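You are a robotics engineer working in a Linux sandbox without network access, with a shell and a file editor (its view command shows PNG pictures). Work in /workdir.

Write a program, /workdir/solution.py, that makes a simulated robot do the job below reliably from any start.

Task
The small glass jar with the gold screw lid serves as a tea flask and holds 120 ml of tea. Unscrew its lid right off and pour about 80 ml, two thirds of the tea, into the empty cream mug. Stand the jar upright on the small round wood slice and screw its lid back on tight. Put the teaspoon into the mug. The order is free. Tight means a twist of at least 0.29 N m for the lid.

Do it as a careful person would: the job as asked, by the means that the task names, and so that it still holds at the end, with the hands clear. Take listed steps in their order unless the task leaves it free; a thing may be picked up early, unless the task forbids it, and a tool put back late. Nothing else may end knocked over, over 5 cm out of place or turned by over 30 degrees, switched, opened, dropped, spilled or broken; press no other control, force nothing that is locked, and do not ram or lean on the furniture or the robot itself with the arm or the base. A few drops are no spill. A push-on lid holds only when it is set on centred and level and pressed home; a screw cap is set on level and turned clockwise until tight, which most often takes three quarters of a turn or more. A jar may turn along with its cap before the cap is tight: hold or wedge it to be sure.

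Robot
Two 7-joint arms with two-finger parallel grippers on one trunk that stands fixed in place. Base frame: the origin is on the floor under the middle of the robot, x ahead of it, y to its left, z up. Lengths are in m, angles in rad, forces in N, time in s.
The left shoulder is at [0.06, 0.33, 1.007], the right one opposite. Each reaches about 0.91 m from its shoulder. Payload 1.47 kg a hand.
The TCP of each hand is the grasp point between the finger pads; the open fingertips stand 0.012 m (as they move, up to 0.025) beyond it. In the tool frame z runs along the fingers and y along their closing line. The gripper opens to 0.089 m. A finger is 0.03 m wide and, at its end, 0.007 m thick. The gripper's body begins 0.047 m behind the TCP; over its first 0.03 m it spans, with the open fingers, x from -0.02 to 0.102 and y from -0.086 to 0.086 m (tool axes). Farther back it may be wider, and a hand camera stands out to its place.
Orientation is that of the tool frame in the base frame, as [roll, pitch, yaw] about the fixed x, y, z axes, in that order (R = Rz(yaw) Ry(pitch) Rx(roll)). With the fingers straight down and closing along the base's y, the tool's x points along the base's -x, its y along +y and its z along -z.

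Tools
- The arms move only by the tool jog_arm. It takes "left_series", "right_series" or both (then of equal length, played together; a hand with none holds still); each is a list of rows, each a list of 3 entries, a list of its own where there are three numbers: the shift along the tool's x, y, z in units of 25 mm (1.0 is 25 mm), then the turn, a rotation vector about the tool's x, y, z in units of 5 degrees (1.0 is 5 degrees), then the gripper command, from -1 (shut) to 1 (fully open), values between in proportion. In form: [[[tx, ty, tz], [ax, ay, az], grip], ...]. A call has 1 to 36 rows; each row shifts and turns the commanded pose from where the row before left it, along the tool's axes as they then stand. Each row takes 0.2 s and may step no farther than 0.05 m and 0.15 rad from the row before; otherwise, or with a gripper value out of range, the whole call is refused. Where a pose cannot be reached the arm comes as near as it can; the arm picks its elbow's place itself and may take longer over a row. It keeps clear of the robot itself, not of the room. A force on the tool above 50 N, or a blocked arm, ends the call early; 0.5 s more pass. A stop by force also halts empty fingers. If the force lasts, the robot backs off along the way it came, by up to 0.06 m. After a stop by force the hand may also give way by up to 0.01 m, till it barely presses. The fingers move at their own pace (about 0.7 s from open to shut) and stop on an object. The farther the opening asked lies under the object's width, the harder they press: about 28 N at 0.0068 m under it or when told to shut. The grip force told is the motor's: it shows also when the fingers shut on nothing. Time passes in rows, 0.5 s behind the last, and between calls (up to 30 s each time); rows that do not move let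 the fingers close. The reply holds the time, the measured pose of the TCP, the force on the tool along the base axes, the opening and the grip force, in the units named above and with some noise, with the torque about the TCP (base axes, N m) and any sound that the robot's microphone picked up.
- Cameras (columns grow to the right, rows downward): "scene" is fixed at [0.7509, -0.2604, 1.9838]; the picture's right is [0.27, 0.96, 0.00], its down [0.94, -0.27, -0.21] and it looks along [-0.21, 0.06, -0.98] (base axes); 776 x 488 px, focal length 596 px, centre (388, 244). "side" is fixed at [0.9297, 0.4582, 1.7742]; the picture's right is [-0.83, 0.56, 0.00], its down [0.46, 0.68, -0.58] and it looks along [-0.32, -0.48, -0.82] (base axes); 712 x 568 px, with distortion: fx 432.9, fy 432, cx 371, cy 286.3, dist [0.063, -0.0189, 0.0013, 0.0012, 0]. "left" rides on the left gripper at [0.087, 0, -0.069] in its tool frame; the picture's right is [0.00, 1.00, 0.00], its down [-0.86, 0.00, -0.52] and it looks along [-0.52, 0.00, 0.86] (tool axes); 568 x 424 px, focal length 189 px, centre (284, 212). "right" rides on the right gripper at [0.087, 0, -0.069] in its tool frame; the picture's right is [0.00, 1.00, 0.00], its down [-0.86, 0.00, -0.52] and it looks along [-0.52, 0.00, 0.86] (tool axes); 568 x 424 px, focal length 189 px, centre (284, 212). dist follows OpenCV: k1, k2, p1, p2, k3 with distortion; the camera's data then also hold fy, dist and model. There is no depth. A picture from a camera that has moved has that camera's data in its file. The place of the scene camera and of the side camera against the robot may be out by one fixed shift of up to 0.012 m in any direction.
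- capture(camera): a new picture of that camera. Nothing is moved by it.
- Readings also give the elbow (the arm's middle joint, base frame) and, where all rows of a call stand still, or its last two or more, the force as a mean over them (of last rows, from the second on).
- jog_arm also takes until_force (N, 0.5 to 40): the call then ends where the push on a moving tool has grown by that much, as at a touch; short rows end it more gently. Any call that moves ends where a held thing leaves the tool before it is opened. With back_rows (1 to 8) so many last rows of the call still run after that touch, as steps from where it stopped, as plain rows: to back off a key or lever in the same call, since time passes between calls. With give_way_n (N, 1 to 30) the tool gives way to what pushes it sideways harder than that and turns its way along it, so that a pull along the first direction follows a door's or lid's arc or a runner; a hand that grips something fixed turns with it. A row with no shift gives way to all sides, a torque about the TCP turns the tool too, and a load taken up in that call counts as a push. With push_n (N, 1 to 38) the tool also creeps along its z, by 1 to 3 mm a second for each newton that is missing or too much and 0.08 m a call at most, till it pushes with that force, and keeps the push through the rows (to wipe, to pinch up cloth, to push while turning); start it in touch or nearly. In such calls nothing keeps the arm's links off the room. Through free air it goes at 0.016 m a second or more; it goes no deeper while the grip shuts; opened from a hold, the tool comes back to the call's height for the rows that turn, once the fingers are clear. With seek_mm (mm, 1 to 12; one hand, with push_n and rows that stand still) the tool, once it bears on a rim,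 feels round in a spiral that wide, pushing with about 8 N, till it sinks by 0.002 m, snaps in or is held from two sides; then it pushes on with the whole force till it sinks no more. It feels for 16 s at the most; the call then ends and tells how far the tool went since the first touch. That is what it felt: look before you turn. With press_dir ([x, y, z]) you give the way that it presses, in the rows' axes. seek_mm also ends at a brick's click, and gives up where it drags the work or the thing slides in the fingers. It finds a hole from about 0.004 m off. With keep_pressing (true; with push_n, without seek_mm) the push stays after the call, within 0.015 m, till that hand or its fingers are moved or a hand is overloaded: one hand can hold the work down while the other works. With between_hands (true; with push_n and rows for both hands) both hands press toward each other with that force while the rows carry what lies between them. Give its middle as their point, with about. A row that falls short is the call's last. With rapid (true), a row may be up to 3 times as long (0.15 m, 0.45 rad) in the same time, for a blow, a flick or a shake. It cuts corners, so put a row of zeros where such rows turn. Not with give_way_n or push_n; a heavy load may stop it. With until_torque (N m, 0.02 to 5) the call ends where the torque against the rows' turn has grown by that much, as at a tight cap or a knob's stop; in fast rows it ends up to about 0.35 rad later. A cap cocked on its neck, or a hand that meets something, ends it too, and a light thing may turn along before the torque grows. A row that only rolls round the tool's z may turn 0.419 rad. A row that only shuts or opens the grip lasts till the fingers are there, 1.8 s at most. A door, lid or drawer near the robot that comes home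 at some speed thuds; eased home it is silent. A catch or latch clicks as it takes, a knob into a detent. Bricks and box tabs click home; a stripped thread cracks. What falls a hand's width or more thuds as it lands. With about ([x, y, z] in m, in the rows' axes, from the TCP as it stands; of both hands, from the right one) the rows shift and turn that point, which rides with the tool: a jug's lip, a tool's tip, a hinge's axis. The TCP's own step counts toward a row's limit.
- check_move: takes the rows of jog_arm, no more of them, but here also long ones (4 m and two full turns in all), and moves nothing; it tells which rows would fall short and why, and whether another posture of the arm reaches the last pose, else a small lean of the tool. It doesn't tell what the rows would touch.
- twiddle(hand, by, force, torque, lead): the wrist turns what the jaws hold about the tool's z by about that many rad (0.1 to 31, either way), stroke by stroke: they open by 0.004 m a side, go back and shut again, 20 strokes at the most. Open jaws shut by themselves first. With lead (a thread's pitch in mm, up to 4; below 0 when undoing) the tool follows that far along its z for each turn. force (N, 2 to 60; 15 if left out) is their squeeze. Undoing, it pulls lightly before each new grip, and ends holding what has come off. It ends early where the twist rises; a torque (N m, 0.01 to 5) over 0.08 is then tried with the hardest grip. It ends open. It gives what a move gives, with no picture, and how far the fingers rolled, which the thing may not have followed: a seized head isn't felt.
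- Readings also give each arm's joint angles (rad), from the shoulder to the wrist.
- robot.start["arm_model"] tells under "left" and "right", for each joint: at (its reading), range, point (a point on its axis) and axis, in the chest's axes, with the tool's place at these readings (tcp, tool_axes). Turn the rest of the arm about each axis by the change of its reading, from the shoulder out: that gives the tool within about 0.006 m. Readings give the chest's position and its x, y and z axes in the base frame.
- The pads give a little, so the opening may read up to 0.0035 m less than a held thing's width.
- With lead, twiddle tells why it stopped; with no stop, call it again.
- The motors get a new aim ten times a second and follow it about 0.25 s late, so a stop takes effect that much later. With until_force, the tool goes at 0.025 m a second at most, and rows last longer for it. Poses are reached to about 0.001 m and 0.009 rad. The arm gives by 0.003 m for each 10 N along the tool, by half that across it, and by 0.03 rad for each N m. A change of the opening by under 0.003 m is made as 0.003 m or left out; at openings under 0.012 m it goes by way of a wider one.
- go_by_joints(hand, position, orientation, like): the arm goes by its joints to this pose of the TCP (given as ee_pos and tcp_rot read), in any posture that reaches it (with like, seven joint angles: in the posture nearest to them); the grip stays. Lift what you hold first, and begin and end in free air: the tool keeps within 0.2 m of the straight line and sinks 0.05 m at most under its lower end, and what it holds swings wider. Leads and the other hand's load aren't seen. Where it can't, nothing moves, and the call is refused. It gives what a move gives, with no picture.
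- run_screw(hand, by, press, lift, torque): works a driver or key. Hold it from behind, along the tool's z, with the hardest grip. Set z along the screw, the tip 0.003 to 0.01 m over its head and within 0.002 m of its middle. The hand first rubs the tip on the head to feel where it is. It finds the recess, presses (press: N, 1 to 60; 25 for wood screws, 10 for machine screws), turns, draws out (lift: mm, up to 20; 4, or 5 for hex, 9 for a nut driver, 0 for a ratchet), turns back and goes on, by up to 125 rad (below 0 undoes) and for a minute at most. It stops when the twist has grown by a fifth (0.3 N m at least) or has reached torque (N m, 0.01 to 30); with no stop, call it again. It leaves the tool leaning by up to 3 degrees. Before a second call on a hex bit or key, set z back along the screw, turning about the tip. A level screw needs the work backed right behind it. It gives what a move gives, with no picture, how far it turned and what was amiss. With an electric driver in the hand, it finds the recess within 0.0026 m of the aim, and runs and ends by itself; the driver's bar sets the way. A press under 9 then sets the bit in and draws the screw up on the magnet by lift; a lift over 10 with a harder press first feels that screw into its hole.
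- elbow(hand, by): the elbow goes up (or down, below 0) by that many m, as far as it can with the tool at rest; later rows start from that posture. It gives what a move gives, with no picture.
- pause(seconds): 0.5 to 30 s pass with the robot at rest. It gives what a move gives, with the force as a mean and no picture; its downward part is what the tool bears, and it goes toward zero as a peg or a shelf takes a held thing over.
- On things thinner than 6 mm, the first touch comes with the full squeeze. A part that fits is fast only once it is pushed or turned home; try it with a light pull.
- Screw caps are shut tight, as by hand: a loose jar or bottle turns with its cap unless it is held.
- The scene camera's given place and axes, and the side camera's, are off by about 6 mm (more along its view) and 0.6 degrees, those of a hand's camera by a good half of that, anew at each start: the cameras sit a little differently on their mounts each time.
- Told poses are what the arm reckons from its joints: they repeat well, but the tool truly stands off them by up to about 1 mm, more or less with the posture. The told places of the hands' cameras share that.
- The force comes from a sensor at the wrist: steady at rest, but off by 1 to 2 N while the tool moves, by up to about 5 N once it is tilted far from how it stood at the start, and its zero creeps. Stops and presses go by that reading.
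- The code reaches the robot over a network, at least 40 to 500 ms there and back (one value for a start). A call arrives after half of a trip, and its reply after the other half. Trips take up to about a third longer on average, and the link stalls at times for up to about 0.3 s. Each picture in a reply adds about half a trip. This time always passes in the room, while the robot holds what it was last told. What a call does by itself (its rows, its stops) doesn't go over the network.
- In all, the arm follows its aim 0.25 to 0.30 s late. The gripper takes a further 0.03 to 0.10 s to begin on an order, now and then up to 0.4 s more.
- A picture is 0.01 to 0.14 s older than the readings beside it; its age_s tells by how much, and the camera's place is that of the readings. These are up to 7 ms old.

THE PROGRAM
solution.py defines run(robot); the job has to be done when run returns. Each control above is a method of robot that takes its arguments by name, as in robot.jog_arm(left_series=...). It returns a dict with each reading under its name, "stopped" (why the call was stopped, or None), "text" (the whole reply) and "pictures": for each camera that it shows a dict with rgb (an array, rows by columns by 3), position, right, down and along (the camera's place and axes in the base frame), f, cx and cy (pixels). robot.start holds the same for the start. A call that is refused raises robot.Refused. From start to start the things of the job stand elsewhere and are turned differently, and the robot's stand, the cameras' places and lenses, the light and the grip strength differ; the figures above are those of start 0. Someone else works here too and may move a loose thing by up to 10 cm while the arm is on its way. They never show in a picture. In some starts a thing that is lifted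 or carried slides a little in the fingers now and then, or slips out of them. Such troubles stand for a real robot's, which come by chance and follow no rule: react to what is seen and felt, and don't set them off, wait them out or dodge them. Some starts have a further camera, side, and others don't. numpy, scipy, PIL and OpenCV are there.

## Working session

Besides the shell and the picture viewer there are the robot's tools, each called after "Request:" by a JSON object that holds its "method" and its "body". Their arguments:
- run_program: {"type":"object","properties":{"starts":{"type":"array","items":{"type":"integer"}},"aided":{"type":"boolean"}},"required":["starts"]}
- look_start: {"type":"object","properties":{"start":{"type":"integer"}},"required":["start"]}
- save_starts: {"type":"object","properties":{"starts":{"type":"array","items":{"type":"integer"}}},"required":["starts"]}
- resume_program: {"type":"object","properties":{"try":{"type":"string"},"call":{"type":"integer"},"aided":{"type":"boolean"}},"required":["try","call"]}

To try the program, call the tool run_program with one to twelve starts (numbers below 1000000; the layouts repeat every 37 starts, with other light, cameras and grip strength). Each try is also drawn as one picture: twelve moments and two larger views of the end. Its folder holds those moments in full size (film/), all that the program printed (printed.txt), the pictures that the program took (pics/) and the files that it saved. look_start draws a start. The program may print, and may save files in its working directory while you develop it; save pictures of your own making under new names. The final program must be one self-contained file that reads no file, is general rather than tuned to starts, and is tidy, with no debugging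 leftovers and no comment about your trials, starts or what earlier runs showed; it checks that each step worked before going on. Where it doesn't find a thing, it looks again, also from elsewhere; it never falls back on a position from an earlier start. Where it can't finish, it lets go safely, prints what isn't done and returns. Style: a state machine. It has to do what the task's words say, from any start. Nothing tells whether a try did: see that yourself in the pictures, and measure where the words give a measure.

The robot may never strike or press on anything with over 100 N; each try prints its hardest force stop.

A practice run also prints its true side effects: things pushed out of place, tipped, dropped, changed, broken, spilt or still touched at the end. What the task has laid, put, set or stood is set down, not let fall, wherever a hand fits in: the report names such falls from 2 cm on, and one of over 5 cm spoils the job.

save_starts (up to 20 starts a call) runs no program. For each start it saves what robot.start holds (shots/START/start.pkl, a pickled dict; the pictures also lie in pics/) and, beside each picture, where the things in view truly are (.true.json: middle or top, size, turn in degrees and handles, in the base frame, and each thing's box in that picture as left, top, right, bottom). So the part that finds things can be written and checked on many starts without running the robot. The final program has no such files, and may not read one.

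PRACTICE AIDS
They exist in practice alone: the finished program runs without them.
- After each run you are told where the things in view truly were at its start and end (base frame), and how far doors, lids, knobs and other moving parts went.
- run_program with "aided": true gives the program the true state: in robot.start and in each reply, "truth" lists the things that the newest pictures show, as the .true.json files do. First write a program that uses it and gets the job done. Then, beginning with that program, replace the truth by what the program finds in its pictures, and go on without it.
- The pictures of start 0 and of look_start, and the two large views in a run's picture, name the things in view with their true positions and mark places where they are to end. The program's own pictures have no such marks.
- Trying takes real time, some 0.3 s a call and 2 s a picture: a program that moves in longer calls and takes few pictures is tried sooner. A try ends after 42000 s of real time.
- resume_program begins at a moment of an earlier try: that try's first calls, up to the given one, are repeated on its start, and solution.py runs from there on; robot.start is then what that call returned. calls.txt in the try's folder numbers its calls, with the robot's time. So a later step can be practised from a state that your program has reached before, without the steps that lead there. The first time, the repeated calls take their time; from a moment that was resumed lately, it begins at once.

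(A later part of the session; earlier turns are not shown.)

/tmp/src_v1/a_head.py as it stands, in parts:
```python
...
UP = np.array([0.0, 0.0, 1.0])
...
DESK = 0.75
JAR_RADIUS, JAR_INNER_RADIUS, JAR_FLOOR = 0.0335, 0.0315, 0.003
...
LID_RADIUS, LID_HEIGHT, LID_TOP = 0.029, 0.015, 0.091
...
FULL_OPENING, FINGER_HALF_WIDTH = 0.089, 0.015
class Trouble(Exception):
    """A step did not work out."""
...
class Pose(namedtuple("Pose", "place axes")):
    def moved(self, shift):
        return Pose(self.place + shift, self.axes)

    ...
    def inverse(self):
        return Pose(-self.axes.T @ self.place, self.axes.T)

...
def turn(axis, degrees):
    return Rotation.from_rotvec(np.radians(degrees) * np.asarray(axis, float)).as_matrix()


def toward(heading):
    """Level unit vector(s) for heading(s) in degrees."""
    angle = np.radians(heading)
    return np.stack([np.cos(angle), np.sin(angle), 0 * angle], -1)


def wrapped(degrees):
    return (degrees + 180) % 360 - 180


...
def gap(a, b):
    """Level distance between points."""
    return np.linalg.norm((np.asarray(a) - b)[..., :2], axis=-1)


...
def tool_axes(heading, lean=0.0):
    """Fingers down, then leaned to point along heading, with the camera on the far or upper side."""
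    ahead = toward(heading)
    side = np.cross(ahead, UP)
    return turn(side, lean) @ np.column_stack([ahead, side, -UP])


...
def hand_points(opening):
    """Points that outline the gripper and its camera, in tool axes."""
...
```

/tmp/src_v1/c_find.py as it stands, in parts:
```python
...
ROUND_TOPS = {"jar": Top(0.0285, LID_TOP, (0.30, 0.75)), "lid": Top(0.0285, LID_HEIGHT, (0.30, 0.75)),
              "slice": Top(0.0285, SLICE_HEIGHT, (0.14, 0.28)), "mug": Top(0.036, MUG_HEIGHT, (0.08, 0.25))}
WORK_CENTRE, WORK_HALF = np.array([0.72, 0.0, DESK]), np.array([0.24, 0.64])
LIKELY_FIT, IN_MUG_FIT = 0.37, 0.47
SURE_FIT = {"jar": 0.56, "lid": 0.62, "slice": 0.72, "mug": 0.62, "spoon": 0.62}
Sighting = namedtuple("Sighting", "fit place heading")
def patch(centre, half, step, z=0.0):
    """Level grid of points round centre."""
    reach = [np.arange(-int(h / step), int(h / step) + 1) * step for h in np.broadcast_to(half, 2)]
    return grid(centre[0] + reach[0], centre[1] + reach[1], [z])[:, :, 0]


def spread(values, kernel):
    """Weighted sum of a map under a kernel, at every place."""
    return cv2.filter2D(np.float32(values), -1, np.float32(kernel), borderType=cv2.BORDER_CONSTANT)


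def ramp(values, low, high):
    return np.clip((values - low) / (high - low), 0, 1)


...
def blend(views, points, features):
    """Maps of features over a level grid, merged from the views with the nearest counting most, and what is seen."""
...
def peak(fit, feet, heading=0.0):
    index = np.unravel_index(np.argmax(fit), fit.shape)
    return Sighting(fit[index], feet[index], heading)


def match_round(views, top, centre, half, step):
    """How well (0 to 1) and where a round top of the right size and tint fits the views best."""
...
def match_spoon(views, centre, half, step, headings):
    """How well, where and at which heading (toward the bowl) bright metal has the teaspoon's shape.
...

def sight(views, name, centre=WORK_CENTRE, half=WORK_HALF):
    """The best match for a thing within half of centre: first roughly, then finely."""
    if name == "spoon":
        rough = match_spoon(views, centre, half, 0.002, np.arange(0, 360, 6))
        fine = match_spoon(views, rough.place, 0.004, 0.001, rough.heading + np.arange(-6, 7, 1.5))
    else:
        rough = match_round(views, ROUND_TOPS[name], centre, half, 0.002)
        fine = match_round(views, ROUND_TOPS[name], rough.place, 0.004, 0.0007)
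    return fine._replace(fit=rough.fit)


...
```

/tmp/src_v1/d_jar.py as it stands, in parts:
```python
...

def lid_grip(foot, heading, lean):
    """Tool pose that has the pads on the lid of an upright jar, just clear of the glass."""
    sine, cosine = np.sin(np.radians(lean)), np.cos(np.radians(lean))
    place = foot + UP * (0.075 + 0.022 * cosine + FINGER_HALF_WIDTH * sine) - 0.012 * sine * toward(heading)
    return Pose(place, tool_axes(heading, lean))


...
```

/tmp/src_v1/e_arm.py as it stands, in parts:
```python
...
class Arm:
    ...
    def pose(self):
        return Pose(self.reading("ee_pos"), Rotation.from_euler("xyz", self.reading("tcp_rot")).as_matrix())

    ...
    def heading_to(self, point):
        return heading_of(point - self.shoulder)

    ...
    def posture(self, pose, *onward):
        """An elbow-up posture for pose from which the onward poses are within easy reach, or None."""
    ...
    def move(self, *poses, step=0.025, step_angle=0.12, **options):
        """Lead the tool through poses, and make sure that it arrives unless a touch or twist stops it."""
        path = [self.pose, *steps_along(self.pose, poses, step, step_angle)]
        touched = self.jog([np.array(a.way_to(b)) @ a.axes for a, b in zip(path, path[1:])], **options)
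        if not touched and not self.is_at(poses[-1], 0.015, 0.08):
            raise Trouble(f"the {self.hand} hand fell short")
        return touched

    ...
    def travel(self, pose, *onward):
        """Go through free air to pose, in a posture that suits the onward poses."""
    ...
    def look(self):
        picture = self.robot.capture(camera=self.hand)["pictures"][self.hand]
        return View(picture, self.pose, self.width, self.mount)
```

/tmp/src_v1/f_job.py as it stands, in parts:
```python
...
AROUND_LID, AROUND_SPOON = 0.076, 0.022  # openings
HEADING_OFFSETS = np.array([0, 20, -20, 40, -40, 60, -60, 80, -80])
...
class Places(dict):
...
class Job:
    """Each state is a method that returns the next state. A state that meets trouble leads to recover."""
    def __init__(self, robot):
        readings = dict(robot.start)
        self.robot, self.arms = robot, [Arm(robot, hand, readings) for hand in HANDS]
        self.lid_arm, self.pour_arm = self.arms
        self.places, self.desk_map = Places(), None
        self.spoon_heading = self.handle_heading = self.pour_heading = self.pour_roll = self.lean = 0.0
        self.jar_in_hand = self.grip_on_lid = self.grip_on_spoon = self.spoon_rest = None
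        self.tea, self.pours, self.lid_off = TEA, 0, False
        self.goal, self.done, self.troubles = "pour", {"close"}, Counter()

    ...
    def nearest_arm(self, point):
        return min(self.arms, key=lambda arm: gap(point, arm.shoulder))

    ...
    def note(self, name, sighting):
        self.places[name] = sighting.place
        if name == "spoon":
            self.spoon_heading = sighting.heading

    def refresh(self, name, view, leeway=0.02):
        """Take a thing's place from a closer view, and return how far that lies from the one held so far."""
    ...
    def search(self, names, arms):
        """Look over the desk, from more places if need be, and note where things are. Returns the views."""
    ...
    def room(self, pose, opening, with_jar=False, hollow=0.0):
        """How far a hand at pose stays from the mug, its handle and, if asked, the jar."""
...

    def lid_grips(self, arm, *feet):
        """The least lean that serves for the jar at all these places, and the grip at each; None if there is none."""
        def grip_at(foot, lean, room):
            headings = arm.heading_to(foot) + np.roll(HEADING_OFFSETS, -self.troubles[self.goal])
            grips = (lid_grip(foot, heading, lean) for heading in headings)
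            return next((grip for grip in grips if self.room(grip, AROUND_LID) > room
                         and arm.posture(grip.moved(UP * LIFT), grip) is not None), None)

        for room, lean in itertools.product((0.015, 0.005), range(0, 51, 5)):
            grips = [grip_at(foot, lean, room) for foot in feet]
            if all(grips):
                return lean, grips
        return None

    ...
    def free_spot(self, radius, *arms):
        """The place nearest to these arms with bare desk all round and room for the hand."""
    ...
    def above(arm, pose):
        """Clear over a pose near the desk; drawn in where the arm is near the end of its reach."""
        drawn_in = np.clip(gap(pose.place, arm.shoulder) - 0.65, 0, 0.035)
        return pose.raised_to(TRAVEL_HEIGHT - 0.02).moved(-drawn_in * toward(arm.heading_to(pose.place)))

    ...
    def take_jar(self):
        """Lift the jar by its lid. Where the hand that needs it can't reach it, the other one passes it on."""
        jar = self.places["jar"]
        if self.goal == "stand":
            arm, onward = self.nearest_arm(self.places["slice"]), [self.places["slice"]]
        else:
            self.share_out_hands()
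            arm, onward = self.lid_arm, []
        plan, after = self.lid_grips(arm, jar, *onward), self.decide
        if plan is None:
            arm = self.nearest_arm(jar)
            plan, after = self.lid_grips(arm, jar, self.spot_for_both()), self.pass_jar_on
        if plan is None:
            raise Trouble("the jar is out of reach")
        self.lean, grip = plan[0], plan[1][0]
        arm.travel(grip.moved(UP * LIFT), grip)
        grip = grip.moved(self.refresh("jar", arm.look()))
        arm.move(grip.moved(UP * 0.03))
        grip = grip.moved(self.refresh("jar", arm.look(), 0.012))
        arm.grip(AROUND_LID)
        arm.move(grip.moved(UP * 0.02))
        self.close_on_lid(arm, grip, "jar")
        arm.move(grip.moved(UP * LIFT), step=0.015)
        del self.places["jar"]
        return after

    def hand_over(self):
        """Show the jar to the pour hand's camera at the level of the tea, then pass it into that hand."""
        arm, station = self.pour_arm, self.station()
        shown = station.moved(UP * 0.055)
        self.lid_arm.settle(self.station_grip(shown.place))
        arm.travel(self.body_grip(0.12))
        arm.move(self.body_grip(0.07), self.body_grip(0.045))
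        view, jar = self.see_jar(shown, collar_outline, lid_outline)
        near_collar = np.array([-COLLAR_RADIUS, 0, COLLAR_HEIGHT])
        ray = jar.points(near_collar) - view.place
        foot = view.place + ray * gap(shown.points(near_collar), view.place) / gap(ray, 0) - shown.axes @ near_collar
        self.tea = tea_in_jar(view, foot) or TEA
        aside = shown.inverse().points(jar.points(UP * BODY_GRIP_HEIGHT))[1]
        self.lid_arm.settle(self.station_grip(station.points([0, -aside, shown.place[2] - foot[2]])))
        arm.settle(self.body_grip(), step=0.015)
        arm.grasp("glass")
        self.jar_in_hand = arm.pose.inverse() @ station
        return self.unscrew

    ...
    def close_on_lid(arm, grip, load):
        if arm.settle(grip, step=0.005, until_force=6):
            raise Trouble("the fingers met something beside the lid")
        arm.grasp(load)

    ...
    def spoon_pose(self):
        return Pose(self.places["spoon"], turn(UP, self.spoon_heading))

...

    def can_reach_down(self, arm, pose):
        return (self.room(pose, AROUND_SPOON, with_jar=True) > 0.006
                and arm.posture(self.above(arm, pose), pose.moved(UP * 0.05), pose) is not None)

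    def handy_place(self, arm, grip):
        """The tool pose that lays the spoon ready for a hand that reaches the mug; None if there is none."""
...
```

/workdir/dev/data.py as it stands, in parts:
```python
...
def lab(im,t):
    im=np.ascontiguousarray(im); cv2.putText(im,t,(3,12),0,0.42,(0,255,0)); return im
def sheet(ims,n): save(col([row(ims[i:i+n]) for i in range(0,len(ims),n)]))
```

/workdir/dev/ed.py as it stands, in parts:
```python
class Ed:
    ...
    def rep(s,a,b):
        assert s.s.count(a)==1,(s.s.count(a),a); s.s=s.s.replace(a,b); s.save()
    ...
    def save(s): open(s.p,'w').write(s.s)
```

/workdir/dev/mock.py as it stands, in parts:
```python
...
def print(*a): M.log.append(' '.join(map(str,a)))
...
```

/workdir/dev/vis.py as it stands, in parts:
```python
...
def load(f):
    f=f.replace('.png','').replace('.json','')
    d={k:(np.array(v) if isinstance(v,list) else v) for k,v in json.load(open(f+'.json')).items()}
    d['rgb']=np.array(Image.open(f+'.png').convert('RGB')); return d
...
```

View /workdir/runs/027_start215/film.png

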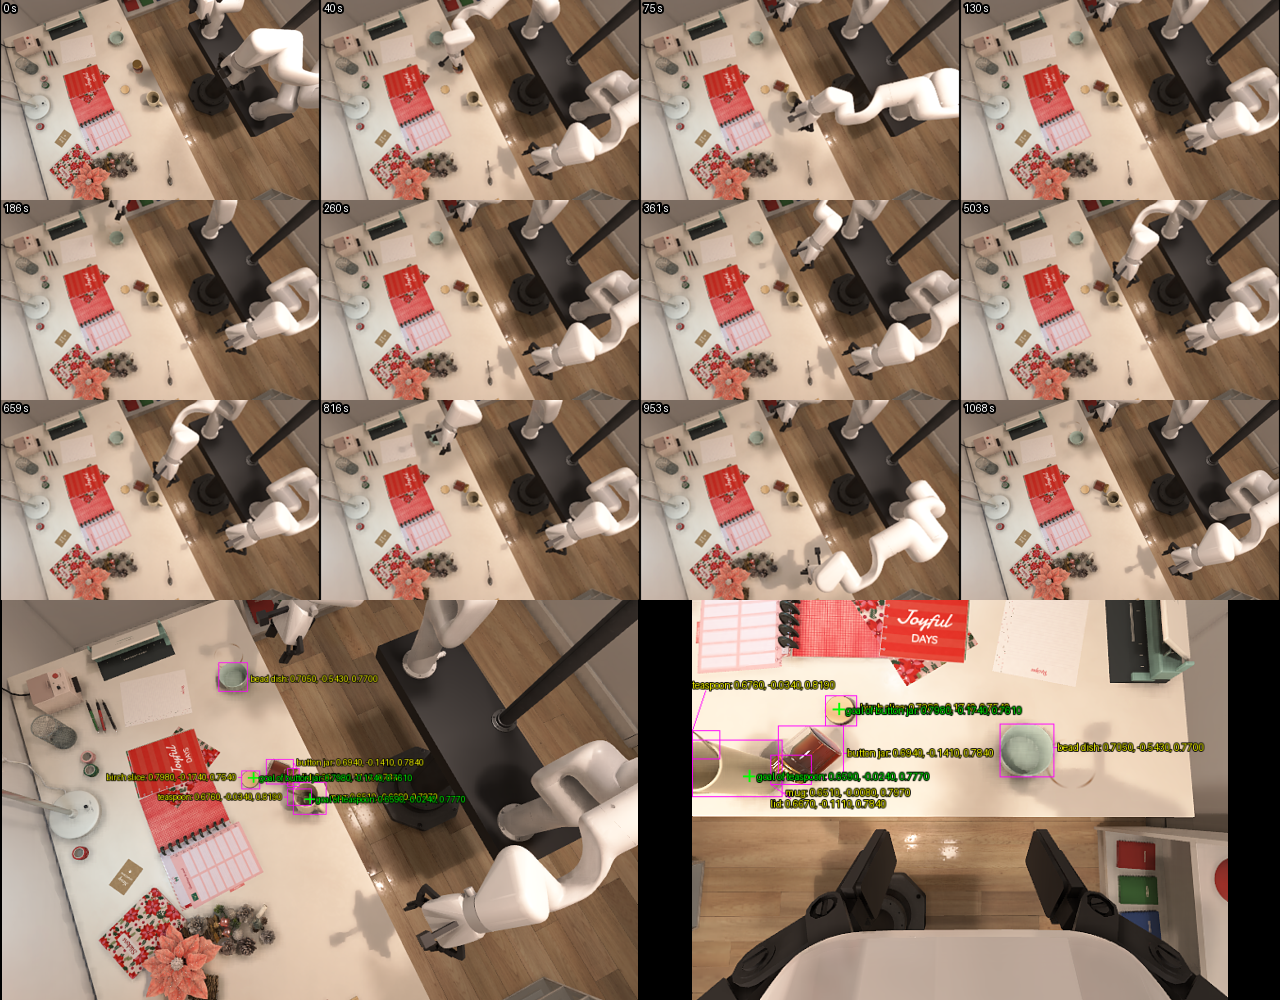

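View /workdir/runs/027_start904/film.png

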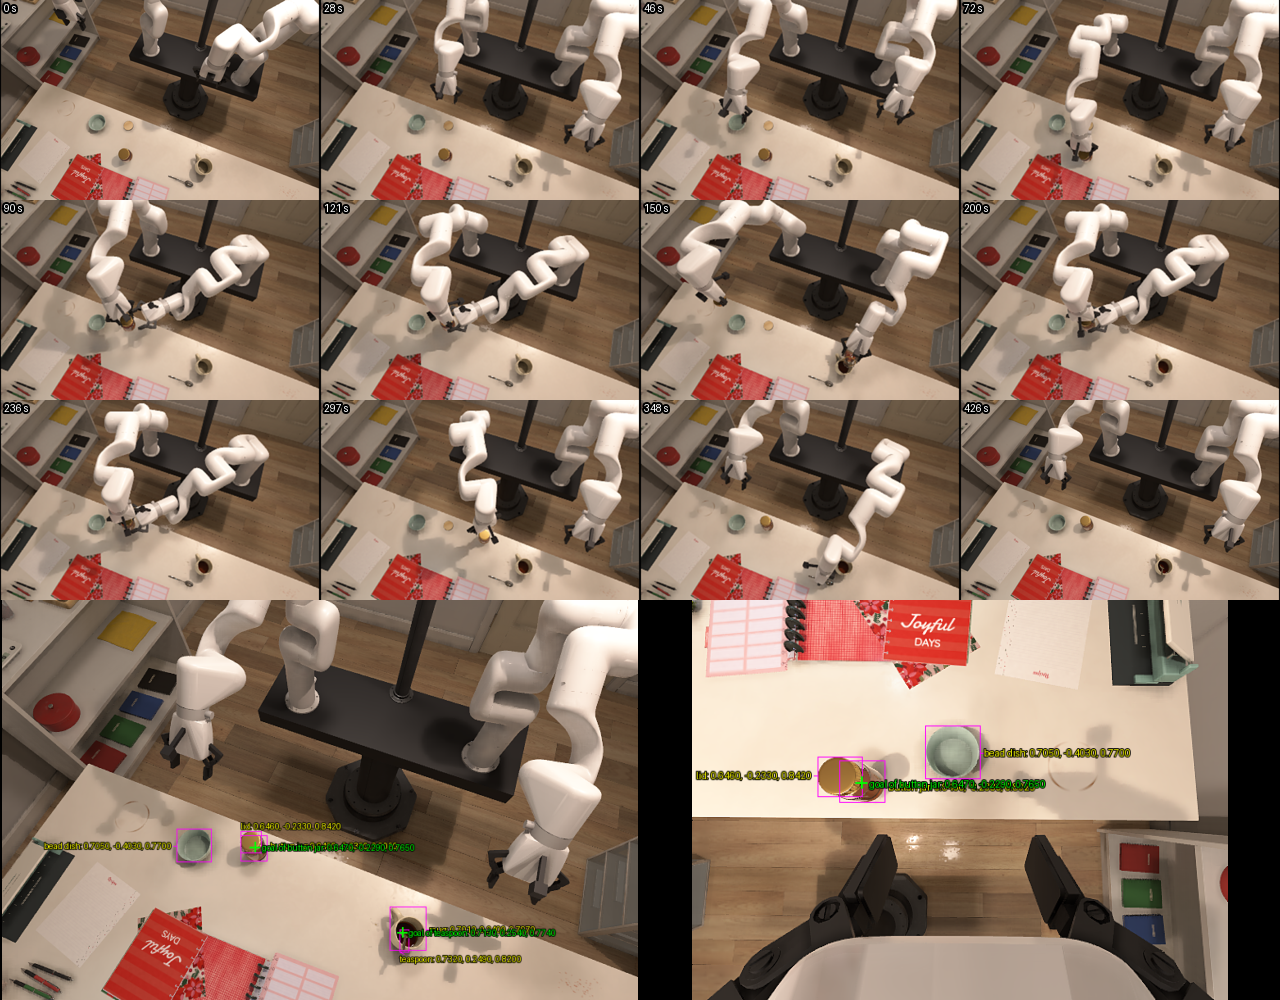

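```bash
cd /workdir && cmp solution.py /tmp/final_v1.py && echo same; cat build.sh; cat dev/wrap.py; cat dev/x3.py; cat dev/x4.py; cat dev/data.py; cat dev/ed.py
```

```text
same
#!/bin/sh
# build.sh [extra dev files]: no args = final program
cd /workdir; cat src/*.py "$@" > solution.py; python3 -c "import ast;ast.parse(open('solution.py').read())"; wc -l solution.py


# ======== development wrapper (not part of the final program)
import builtins as _b, time as _t, pickle as _p, sys as _s, traceback as _tb
_T0=_t.time(); _SH=[]; _TR={}
def print(*a):
    with open('log.txt','a') as f: _b.print(*a,file=f)
def _where():
    f=_s._getframe(); n=[]
    while f:
        if isinstance(f.f_locals.get('self'),Job) and f.f_code.co_name not in('run','<genexpr>'): n.append(f.f_code.co_name)
        f=f.f_back
    return n[-1] if n else '?'
def _r(v,k=3): return np.round(np.asarray(v,float),k).tolist()
class _Rob:
    def __init__(s,r): s.r=r; s.start=r.start; s.Refused=r.Refused; s.n=0; s.truth(r.start)
    def truth(s,rep):
        t=rep.get('truth') or []
        new={x['name']:x for x in (t['things'] if isinstance(t,dict) and 'things' in t else t) if isinstance(x,dict)}
        _TR.update(new); s.new=new
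    def __getattr__(s,name):
        def f(**k):
            rep=getattr(s.r,name)(**k); s.n+=1; s.truth(rep)
            h=k.get('hand') or k.get('camera') or ('left' if 'left_series' in k else 'right')
            if h+'_ee_pos' in rep:
                print(s.n,'[%d]'%(_t.time()-_T0),rep['time_s'],_where(),name[:3],h[0],len(k.get(h+'_series',[])),{a:b for a,b in k.items() if a in('until_force','until_torque','push_n','seek_mm')} or '',rep[h+'_ee_pos'],rep[h+'_tcp_rot'],'F',rep[h+'_contact_force'],'T',rep[h+'_wrist_torque'],'w',rep[h+'_grip_width'],rep[h+'_grasp_force'],'q',_r(rep[h+'_joint angles'],2),('STOP '+rep['stopped'][:70]) if rep['stopped'] else '',*[l for l in rep['text'].split('\n') if 'sound' in l.lower() or 'heard' in l.lower()])
            return rep
        return f
_look=Arm.look
def _look2(self):
    pic={}
    orig=View.__init__
    def init(v,picture,*a): pic.update(picture); orig(v,picture,*a)
    View.__init__=init
    try: v=_look(self)
    finally: View.__init__=orig
    new=self.robot.new
    _SH.append(dict(n=self.robot.n,state=_where(),hand=self.hand,pic={k:x for k,x in pic.items() if k!='rgb'},pose=tuple(self.pose),w=float(self.reading('grip_width')),mount=self.mount.copy(),truth=dict(_TR),new=list(new),readings={k:x for k,x in self.readings.items() if k.startswith(('left_','right_'))},jih=tuple(_JOB.jar_in_hand) if _JOB.jar_in_hand else None))
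    _p.dump(_SH,open('shots.pkl','wb'))
    print(self.robot.n,'LOOK',_where(),self.hand,*['%s %s t%s y%s'%(n,new[n]['centre'],new[n].get('tilt'),new[n].get('yaw')) for n in('button jar','lid','teaspoon') if n in new])
    return v
Arm.look=_look2
_sight=sight
def sight(views,name,*a):
    r=_sight(views,name,*a); t=_TR.get({'jar':'button jar','slice':'birch slice','spoon':'teaspoon'}.get(name,name)); e=''
    if t:
        p=np.array(t['centre'])-(0.019*toward(t['yaw']) if name=='mug' else 0); e='err %s'%_r((r.place-p)[:2]*1000,1)+(' %d'%wrapped(r.heading-t['yaw']) if name=='spoon' else '')
    print('   SIGHT',_where(),name,'fit %.2f'%r.fit,_r(r.place[:2]),e); return r
_fg=fit_jar
def fit_jar(view,guess,*o):
    p,f=_fg(view,guess,*o); d=guess.inverse()@p; t=_TR.get('button jar')
    print('   SIGHT gold',_where(),len(o),'fit %.2f'%f,'d',_r((d.points(UP*0.08)-UP*0.08)*1000,1),_r(np.degrees(d.axes[:2,2]),1),'err %s'%_r((p.points(UP*0.044)-t['centre'])*1000,1) if t else ''); return p,f
_sm=spoon_in_mug
def spoon_in_mug(v,m):
    r=_sm(v,m); print('   SIGHT spoon_in_mug %.2f'%r); return r
def run(robot):
    global _JOB
    try:
        _JOB=Job(_Rob(robot)); _hook(_JOB); _JOB.run()
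    except Exception:
        print(_tb.format_exc()); raise
def _hook(job): pass
_ai=Arm.__init__
def _init(self,robot,hand,readings):
    robot.start=dict(robot.start); robot.start.setdefault('pictures',{})
    if hand not in robot.start['pictures']: robot.start['pictures']=dict(robot.start['pictures'],**robot.r.capture(camera=hand)['pictures'])
    _ai(self,robot,hand,readings)
Arm.__init__=_init
def _hook(job):
    def go():
        L,R=job.arms; R.asked_opening=0
        lk=R.look
        g=R.pose
        for w in (0.061,0.0645,0.068):
            R.grip(w); lk()
        R.jog(np.zeros((10,2,3))); lk()
        R.grip(0.076); lk()
        R.jog(np.zeros((10,2,3))); lk()
        R.move(g.moved(UP*0.004),step=0.002); lk()
        R.move(g.moved(UP*0.01),step=0.002); lk()
        R.move(g.moved(UP*0.03),step=0.005); lk()
    job.run=go
def _hook(job):
    c=_TR['mug']['centre']
    keys={'A':(0.691,-0.059),'B':(0.73,0.001),'C':(0.744,0.164),'D':(0.651,-0.008),'F':(0.68,-0.122),'H':(0.812,0.153),'T':(0.729,0.051),'E':(0.638,-0.065)}
    case=min(keys,key=lambda k:gap(np.r_[keys[k],0],np.array(c)))
    if gap(np.r_[keys[case],0],np.array(c))>0.003: return
    print('CASE',case)
    def drop(arm):
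        for g in (0.6,-1):
            arm.readings.update(job.robot.jog_arm(**{arm.hand+'_series':[[[0,0,0],[0,0,0],g]]}))
        raise Trouble('INJECTED drop')
    def once(name,f,always=False):
        orig=getattr(job,name)
        def w(*a):
            if not always: setattr(job,name,orig)
            return f(orig,*a)
        w.__name__=name; setattr(job,name,w)
    def fail(o): raise Trouble('INJECTED fail')
    def loosen(n):
        arm=job.lid_arm; t0=arm.reading('wrist_torque')[2]; out=[]
        for _ in range(n):
            arm.jog([np.radians([[0,0,0],[0,0,-3]])]); out.append(round(float(arm.reading('wrist_torque')[2]-t0),2))
        print('LOOSEN',out)



    if case=='D': once('approach_mug',lambda o:(job.lid_arm.move(job.lid_arm.pose.moved(np.array([-0.004,-0.004*job.lid_arm.side,0]))),drop(job.lid_arm)))
    if case=='F': once('set_lid_on',fail,True)
    if case=='H': once('take_back',fail,True)
    if case=='E': once('set_lid_on',lambda o:drop(job.lid_arm))

import pickle,glob,numpy as np,sys,cv2
sys.path.insert(0,'/workdir/dev')
from vis import row,col,save
np.set_printoptions(precision=3,suppress=True,linewidth=200)
for f in sorted(glob.glob('/workdir/src/*.py')): exec(compile(open(f).read(),f,'exec'))
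def true_place(T,n):
    t=T[{'jar':'button jar','slice':'birch slice','mug':'mug','spoon':'teaspoon','dish':'bead dish'}[n]]; p=np.array(t['centre'])
    if n=='mug': p=p-0.019*toward(t['yaw'])
    return at_height(p,DESK)
def load9(s):
    sh=pickle.load(open(f'/workdir/runs/009_start{s}/shots.pkl','rb'))[:8]
    err={h:M0+mount_error([View(c,Pose(*pose),0.089,M0) for tag,k,c,pose,T in sh[:2] if k==h]) for h in HANDS}
    return [(tag,View(c,Pose(*pose),0.089 if i<7 else 0.022,err[h]),T,c) for i,(tag,h,c,pose,T) in enumerate(sh)]
S9=(0,3,8,10,11,12,16,22,26,31)
M0=np.array([0.0866,0,-0.07])
import time,copy
def blank(vs,p,r):
    o=[]
    for v in vs:
        w=copy.copy(v); w.clear=v.clear.copy(); cv2.fillConvexPoly(w.clear,cv2.convexHull(v.pixels(p+r*toward(np.arange(0,360,20))).astype(np.int32)),0); o.append(w)
    return o
from PIL import Image
def shots(run):
    d=glob.glob(f'/workdir/runs/{run}')[0]; sh=pickle.load(open(d+'/shots.pkl','rb'))
    fs=sorted([f for f in glob.glob(d+'/pics/*.png') if not f.split('/')[-1].startswith('000') and f.endswith(('left.png','right.png'))],key=lambda f:int(f.split('/')[-1].split('_')[0]))
    for s,f in zip(sh,fs): s['file']=f; s['run']=d.split('/')[-1]
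    return sh
def rgb(s): return np.array(Image.open(s['file']).convert('RGB'))
def view(s): return View(dict(s['pic'],rgb=rgb(s)),Pose(*s['pose']),s['w'],s['mount'])
def lab(im,t):
    im=np.ascontiguousarray(im); cv2.putText(im,t,(3,12),0,0.42,(0,255,0)); return im
def sheet(ims,n): save(col([row(ims[i:i+n]) for i in range(0,len(ims),n)]))
class Ed:
    def __init__(s,p): s.p='/workdir/src/'+p; s.s=open(s.p).read()
    def rep(s,a,b):
        assert s.s.count(a)==1,(s.s.count(a),a); s.s=s.s.replace(a,b); s.save()
    def between(s,a,b,new):
        i=s.s.index(a); j=s.s.index(b,i); s.s=s.s[:i]+new+s.s[j:]; s.save()
    def save(s): open(s.p,'w').write(s.s)
```

```bash
cd /workdir && cat runs/027_start215/pics/055_left.json | head -50; cat dev/vis.py; python3 - <<'E'
exec(open('/workdir/dev/data.py').read())
d='/workdir/runs/027_start215/pics/'
fs=['044_left','049_right','055_left','061_left','069_right','071_right']
sheet([lab(np.array(Image.open(d+f+'.png').convert('RGB')),f) for f in fs],3)
E
```

```text
{"position": [0.8286, 0.6382, 1.0675], "right": [0.3701, -0.929, -0.0049], "down": [-0.9245, -0.3678, -0.0994], "along": [0.0905, 0.0413, -0.995], "f": 189.0, "cx": 284.0, "cy": 212.0, "age_s": 0.081}import json,numpy as np,cv2
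from PIL import Image
def load(f):
    f=f.replace('.png','').replace('.json','')
    d={k:(np.array(v) if isinstance(v,list) else v) for k,v in json.load(open(f+'.json')).items()}
    d['rgb']=np.array(Image.open(f+'.png').convert('RGB')); return d
def proj(c,P):
    d=np.asarray(P)-c['position']; z=d@c['along']; x=d@c['right']/z; y=d@c['down']/z
    if 'dist' in c:
        k1,k2,p1,p2,k3=c['dist']; r=x*x+y*y; f=1+k1*r+k2*r*r+k3*r**3
        x,y=x*f+2*p1*x*y+p2*(r+2*x*x),y*f+p1*(r+2*y*y)+2*p2*x*y
    return np.stack([c['cx']+c['f']*x,c['cy']+c.get('fy',c['f'])*y],-1)-0.5
def plane(c,o,u,v,ur,vr,res=0.0004,grid=0.01):
    U,V=np.meshgrid(np.arange(ur[0],ur[1],res),np.arange(vr[1],vr[0],-res))
    P=np.array(o)+U[...,None]*np.array(u)+V[...,None]*np.array(v); m=proj(c,P).astype(np.float32)
    im=cv2.remap(c['rgb'],m[...,0],m[...,1],cv2.INTER_CUBIC)
    if grid:
        ov=im.copy()
        for a in np.arange(np.ceil(ur[0]/grid),ur[1]/grid):
            x=int(round((a*grid-ur[0])/res)); cv2.line(ov,(x,0),(x,im.shape[0]),(0,255,255) if a%5 else (0,255,0),1)
            if a%2==0: cv2.putText(im,str(int(a*grid*1000)),(x+1,10),0,0.35,(0,0,255))
        for a in np.arange(np.ceil(vr[0]/grid),vr[1]/grid):
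            y=int(round((vr[1]-a*grid)/res)); cv2.line(ov,(0,y),(im.shape[1],y),(0,255,255) if a%5 else (0,255,0),1)
            if a%2==0: cv2.putText(im,str(int(a*grid*1000)),(0,y-1),0,0.35,(0,0,255))
        im=cv2.addWeighted(im,0.75,ov,0.25,0)
    return im
def row(ims):
    h=max(i.shape[0] for i in ims); return np.hstack([np.pad(i,((0,h-i.shape[0]),(0,4),(0,0))) for i in ims])
def col(ims):
    w=max(i.shape[1] for i in ims); return np.vstack([np.pad(i,((0,4),(0,w-i.shape[1]),(0,0))) for i in ims])
def save(im,f='/tmp/m.png'): Image.fromarray(im).save(f)
```

View /tmp/m.png

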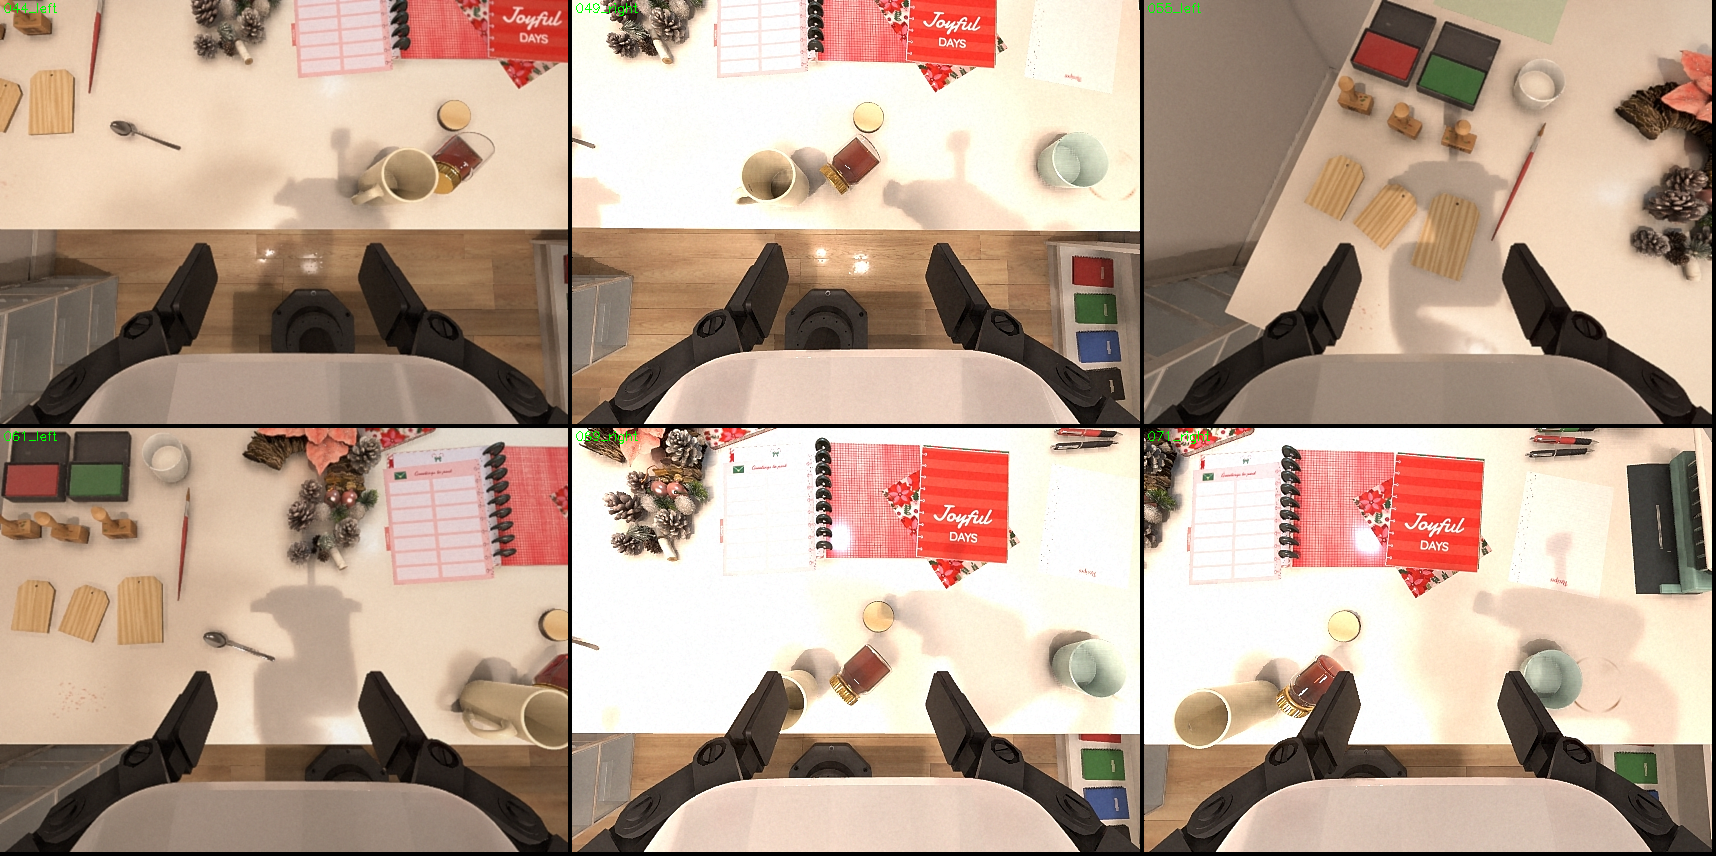

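```bash
cd /workdir && ls shots | head -3; cat dev/mock.py | head -70; python3 - <<'E'
import pickle,numpy as np
s=pickle.load(open('/workdir/shots/0/start.pkl','rb'))
print(np.round(s['arm_model']['left']['range'],2))
E
```

```text
0
1
10
"""Kinematic mock: planning feasibility + state machine logic, no pictures."""
exec(open('/workdir/dev/data.py').read())
import random, traceback, builtins
START=pickle.load(open('/workdir/shots/0/start.pkl','rb')); LS=pickle.load(open('/workdir/dev/layouts.pkl','rb'))
def stack():
    f=sys._getframe(); n=[]
    while f:
        if isinstance(f.f_locals.get('self'),Job): n.append(f.f_code.co_name)
        f=f.f_back
    return n
class V:
    def __init__(s,arm): s.tool=arm.pose; s.place=arm.pose.points(arm.mount)
    def hide(s,p): pass
class Mock:
    class Refused(Exception): pass
    def __init__(s,w,fault=0,seed=0):
        s.start=START; s.w=w; s.fault=fault; s.rng=random.Random(seed); s.log=[]; s.held={}; s.lid_on=True; s.n=0; s.minfree=1; s.states=[]; s.poured=0
    def arm(s,h): return s.job.arms[HANDS.index(h)]
    def reply(s,a,q,w=None,stopped=None):
        s.n+=1; assert s.n<5000,'endless'
        st=[x for x in stack() if x!='run'][-1]
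        if not s.states or s.states[-1]!=st+a.hand[0].upper() and s.states[-1][:-1]!=st: s.states.append(st+a.hand[0].upper())
        p=a.kinematics(q)[0]; h=a.hand
        r={h+'_ee_pos':p.place,h+'_tcp_rot':Rotation.from_matrix(p.axes).as_euler('xyz'),h+'_joint angles':q,'stopped':stopped}
        if w is not None: r[h+'_grip_width']=w
        r[h+'_wrist_torque']=[0,0,0.5*('screw_down' in stack())]
        if h in s.held and s.held[h][0]!='glass' and s.rng.random()<s.fault and not (s.held[h][0]=='lid' and s.lid_on):
            k=s.held.pop(h)[0]; r[h+'_grip_width']=0.0; s.log.append('SLIP '+k)
            if not (k=='jar' and s.held): s.w[k]=np.array([np.clip(p.place[0],0.62,0.75),p.place[1],DESK])
        return r
    def go_by_joints(s,hand,position,like,orientation):
        if s.rng.random()<s.fault: raise s.Refused('fault')
        return s.reply(s.arm(hand),np.array(like))
    def jog_arm(s,**k):
        h='left' if 'left_series' in k else 'right'; a=s.arm(h); p=a.pose; q=a.reading('joint angles'); st=stack(); w=None
        if s.rng.random()<s.fault: return s.reply(a,q,None,'blocked (fault)')
        g=(k[h+'_series'][0][2]+1)/2*FULL_OPENING
        if g>0:
            w=g
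            if h in s.held:
                kind,rel=s.held.pop(h); at=p@rel
                if kind in('jar','spoon') and not s.held and 'put_spoon_in' not in st:
                    s.w[kind]=at_height(at.place,DESK)
                    if at.place[2]>DESK+0.02: s.log.append('DROPPED '+kind)
                    if kind=='spoon': s.w['sh']=heading_of(at.axes[:,0])
                if kind=='glass' and not s.held and p.place[2]>0.85: s.log.append('DROPPED glass')
                if kind=='lid' and not s.lid_on:
                    if 'tighten' in st: s.lid_on=True
                    elif p.place[2]>0.85: s.log.append('DROPPED lid')
        elif h not in s.held and float(a.reading('grip_width'))>0.001:
            kind='spoon' if 'take_spoon' in st else 'glass' if 'hand_over' in st else 'jar' if {'take_jar','take_back'}&set(st) else 'lid'
            at=Pose(s.w.pop(kind),turn(UP,s.w['sh'] if kind=='spoon' else 0)) if kind in s.w else s.job.station()
            s.held[h]=(kind,p.inverse()@at); w={'spoon':0.008,'glass':0.066}.get(kind,0.057)
        for t,r,_ in k[h+'_series']:
            n=p@Pose(np.array(t)*0.025,Rotation.from_rotvec(np.radians(5*np.array(r))).as_matrix())
            assert np.linalg.norm(t)*0.025<=0.05 and np.radians(5*np.linalg.norm(r))<=0.15
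            for m in steps_along(p,[n],0.02,0.06): q,f=a.solve(m,q)
            if f<s.minfree: s.minfree,s.minat=f,st[-2]
            p=n
            if 'until_torque' in k and a is s.job.lid_arm and s.job.roll_of(p)<-110: return s.reply(a,q,w,'asked')
            if 'until_force' in k:
                kind,rel=s.held.get(h,(None,None))
                if ('pull_at_lid' in st and 'tighten' in st or 'set_lid_on' in st and p.place[2]<(s.job.held_jar()@s.job.grip_on_lid).place[2]+0.001
                    or p.points(hand_points(g))[:,2].min()<DESK+0.0005 or kind in('jar','glass') and (p@rel).place[2]<DESK+0.001+0.008*('stand_jar' in st)): return s.reply(a,q,w,'asked')
        if 'pull_at_lid' in st: s.lid_on=False
        return s.reply(a,q,w)
Arm.look=lambda a:V(a)
mount_error=lambda v:np.zeros(3)
def sight(views,name,centre=WORK_CENTRE,half=WORK_HALF):
    w=M.w
[[-3.05  3.05]
 [-2.02  2.06]
 [-3.05  3.05]
 [-0.05  3.16]
 [-3.05  3.05]
 [-1.66  3.11]
 [-3.05  3.05]]
```

```bash
cd /workdir && python3 - <<'E'
exec(open('dev/ed.py').read())
e=Ed('c_find.py')
e.rep('''"mug": 0.62, "spoon": 0.62}''','''"mug": 0.62, "spoon": 0.62, "fallen jar": 0.5}''')
e.rep('''def sight(views, name, centre=WORK_CENTRE, half=WORK_HALF):
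    """The best match for a thing within half of centre: first roughly, then finely."""
    if name == "spoon":
        rough = match_spoon(views, centre, half, 0.002, np.arange(0, 360, 6))
        fine = match_spoon(views, rough.place, 0.004, 0.001, rough.heading + np.arange(-6, 7, 1.5))
    else:
        rough = match_round(views, ROUND_TOPS[name], centre, half, 0.002)
        fine = match_round(views, ROUND_TOPS[name], rough.place, 0.004, 0.0007)
''','''def match_fallen_jar(views, centre, half, step, headings):
    """How well, where and at which heading (toward the lid) a patch of tea with a gold bar at its end shows."""
    def features(image):
        light, redness, yellowness = np.moveaxis(image[..., :3], -1, 0)
        return ramp(yellowness - redness / 2, 0.1, 0.25), ramp(redness - yellowness, 0.1, 0.25) * ramp(-light, 0.2, 0.4)

    points = patch(centre, np.add(half, 0.07), step, DESK)
    gold, tea, seen = blend(views, points + UP * JAR_RADIUS, features)
    offsets = patch([0, 0], 0.07, step)
    sightings = []
    for heading in headings:
        along, across = offsets @ toward(heading), np.abs(offsets @ toward(heading + 90))
        flank = np.abs(np.maximum(np.abs(along) - LID_TOP / 2, across - JAR_RADIUS) - 0.007) < 0.006
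        lid, body, clutter = (spread(values, part) / part.sum() for values, part in
                              ((gold, (np.abs(along - 0.036) < 0.009) & (across < LID_RADIUS)),
                               (tea, (np.abs(along + 0.013) < 0.027) & (across < 0.025)), (gold + tea, flank)))
        sightings.append(peak(np.sqrt(np.maximum(lid * body, 0)) - clutter, points, heading))
    return max(sightings, key=lambda sighting: sighting.fit)


def sight(views, name, centre=WORK_CENTRE, half=WORK_HALF):
    """The best match for a thing within half of centre: first roughly, then finely."""
    if name in ROUND_TOPS:
        rough = match_round(views, ROUND_TOPS[name], centre, half, 0.002)
        fine = match_round(views, ROUND_TOPS[name], rough.place, 0.004, 0.0007)
    else:
        match = match_spoon if name == "spoon" else match_fallen_jar
        rough = match(views, centre, half, 0.002, np.arange(0, 360, 6))
        fine = match(views, rough.place, 0.004, 0.001, rough.heading + np.arange(-6, 7, 1.5))
''')
e=Ed('d_jar.py')
e.rep('''def lid_grip(foot, heading, lean):''','''def lying_jar(place, heading):
    """Pose of the jar on its side, with its middle over a place on the desk and its lid toward heading."""
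    return Pose(place + UP * JAR_RADIUS - LID_TOP / 2 * toward(heading), turn(UP, heading) @ turn([0, 1, 0], 90))


def lid_grip(foot, heading, lean):''')
e=Ed('f_job.py')
e.rep('''        self.places, self.desk_map = Places(), None
        self.spoon_heading = self.handle_heading''','''        self.places, self.headings, self.desk_map = Places(), {}, None
        self.handle_heading''')
e.rep('''        self.places[name] = sighting.place
        if name == "spoon":
            self.spoon_heading = sighting.heading
''','''        self.places[name], self.headings[name] = sighting.place, sighting.heading
''')
e.rep('turn(UP, self.spoon_heading))','turn(UP, self.headings["spoon"]))')
e.rep('''    def can_reach_down(self, arm, pose):
        return (self.room(pose, AROUND_SPOON, with_jar=True) > 0.006
                and arm.posture(self.above(arm, pose), pose.moved(UP * 0.05), pose) is not None)

''','')
e.rep('''    def lid_grips(self, arm, *feet):''','''    def can_reach_down(self, arm, pose, opening=AROUND_SPOON):
        return (self.room(pose, opening, with_jar=True) > 0.006
                and arm.posture(self.above(arm, pose), pose.moved(UP * 0.05), pose) is not None)

    def lid_grips(self, arm, *feet):''')
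e.rep('''    def hand_over(self):''','''    def righting_plan(self, jar):
        """An arm, its grip on the fallen jar, and the tool pose that stands it up or else lays it handier."""
        def is_free(arm, pose):
            return (pose.points(hand_points(FULL_OPENING))[:, 2].min() > DESK + 0.004
                    and self.can_reach_down(arm, pose, FULL_OPENING))

        slants = [tool_axes(0, lean) for lean in (60, 75, 90, 105, 120, 135)] + [tool_axes(180, -40)]
        turns = [turn(UP, roll) @ axes for roll in (0, 13, -13, 26, -26) for axes in slants]
        grips = [Pose(UP * LID_TOP / 2 - 0.008 * axes[:, 2], axes) for axes in turns]
        for upright, arm in itertools.product((True, False), self.arms):
            spot = self.free_spot(0.07, arm)
            headings = arm.heading_to(spot) + np.r_[HEADING_OFFSETS if upright else [120, -120, 90, -90]]
            rests = [Pose(spot, turn(UP, heading)) if upright else lying_jar(spot, heading) for heading in headings]
            for grip, rest in itertools.product((grip for grip in grips if is_free(arm, jar @ grip)), rests):
                if is_free(arm, rest @ grip):
                    return arm, jar @ grip, rest @ grip
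        raise Trouble("the fallen jar can't be reached")

    def right_jar(self):
        """A jar that stands nowhere may have fallen over: take it by its body and stand it up."""
        self.search(["fallen jar"], self.arms)
        arm, grip, rest = self.righting_plan(lying_jar(self.places["fallen jar"], self.headings["fallen jar"]))
        arm.travel(self.above(arm, grip), grip)
        grip = grip.moved(self.refresh("fallen jar", arm.look()))
        arm.move(grip.moved(UP * 0.06))
        self.close_on(arm, grip, "fallen jar")
        arm.move(grip.moved(UP * 0.05), self.above(arm, grip), step=0.015)
        self.rest = rest
        return self.put_down

    def hand_over(self):''')
e.s=e.s.replace('close_on_lid','close_on').replace('"the fingers met something beside the lid"','f"the fingers met something beside the {load}"'); e.save()
E
cat > /tmp/cov.py <<'E'
exec(open('/workdir/dev/data.py').read())
class R: start=pickle.load(open('/workdir/shots/0/start.pkl','rb'))
rng=np.random.default_rng(int(sys.argv[1]))
from collections import Counter
c=Counter()
for i in range(40):
    j=Job(R); pts=patch(WORK_CENTRE,WORK_HALF,0.005,DESK).reshape(-1,3)
    p=np.array([rng.uniform(0.6,0.86),rng.uniform(-0.45,0.45),DESK]); h=rng.uniform(0,360)
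    while True:
        m=np.array([rng.uniform(0.63,0.82),rng.uniform(-0.3,0.3),DESK])
        if gap(m,p)>0.09: break
    j.places['mug']=m; j.handle_heading=rng.uniform(0,360)
    j.desk_map=(pts,np.minimum(np.minimum(pts[:,0]-0.56,0.87-pts[:,0]),gap(pts,p)-0.06))
    t=time.time()
    try:
        arm,g,r=j.righting_plan(lying_jar(p,h)); rest=r@(lying_jar(p,h).inverse()@g).inverse(); k='up' if rest.axes[2,2]>0.9 else 'lay'
        if k=='lay':
            try:
                arm,g,r=j.righting_plan(rest); rest=r@(rest.inverse()@g).inverse(); k+=' up' if rest.axes[2,2]>0.9 else ' lay'
            except Trouble: k+=' none'
    except Trouble as e: k='none'
    c[k]+=1; a=j.nearest_arm(p)
    if not k.endswith('up'): print(k,p[:2],'d %.2f rel %d mug %.2f'%(gap(p,a.shoulder),wrapped(h-a.heading_to(p)),gap(m,p)),'%.1fs'%(time.time()-t))
print(c)
E
nproc; for i in 1 2 3; do python3 /tmp/cov.py $i > /tmp/cov$i.txt 2>&1 & done; wait; cat /tmp/cov?.txt
```

```text
2
none [ 0.851 -0.089] d 0.83 rel 89 mug 0.15 1.2s
none [0.824 0.209] d 0.77 rel -134 mug 0.14 1.1s
Counter({'up': 27, 'lay up': 11, 'none': 2})
none [0.712 0.152] d 0.68 rel 167 mug 0.13 0.3s
none [ 0.816 -0.002] d 0.82 rel -134 mug 0.12 0.7s
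none [ 0.832 -0.231] d 0.78 rel 161 mug 0.14 1.1s
Counter({'up': 23, 'lay up': 14, 'none': 3})
none [ 0.622 -0.237] d 0.57 rel -80 mug 0.12 0.3s
none [0.774 0.021] d 0.78 rel -136 mug 0.11 1.0s
none [0.846 0.308] d 0.79 rel -90 mug 0.13 0.8s
none [ 0.811 -0.059] d 0.80 rel 137 mug 0.10 0.7s
none [ 0.792 -0.044] d 0.79 rel -151 mug 0.10 0.2s
Counter({'up': 22, 'lay up': 13, 'none': 5})
```

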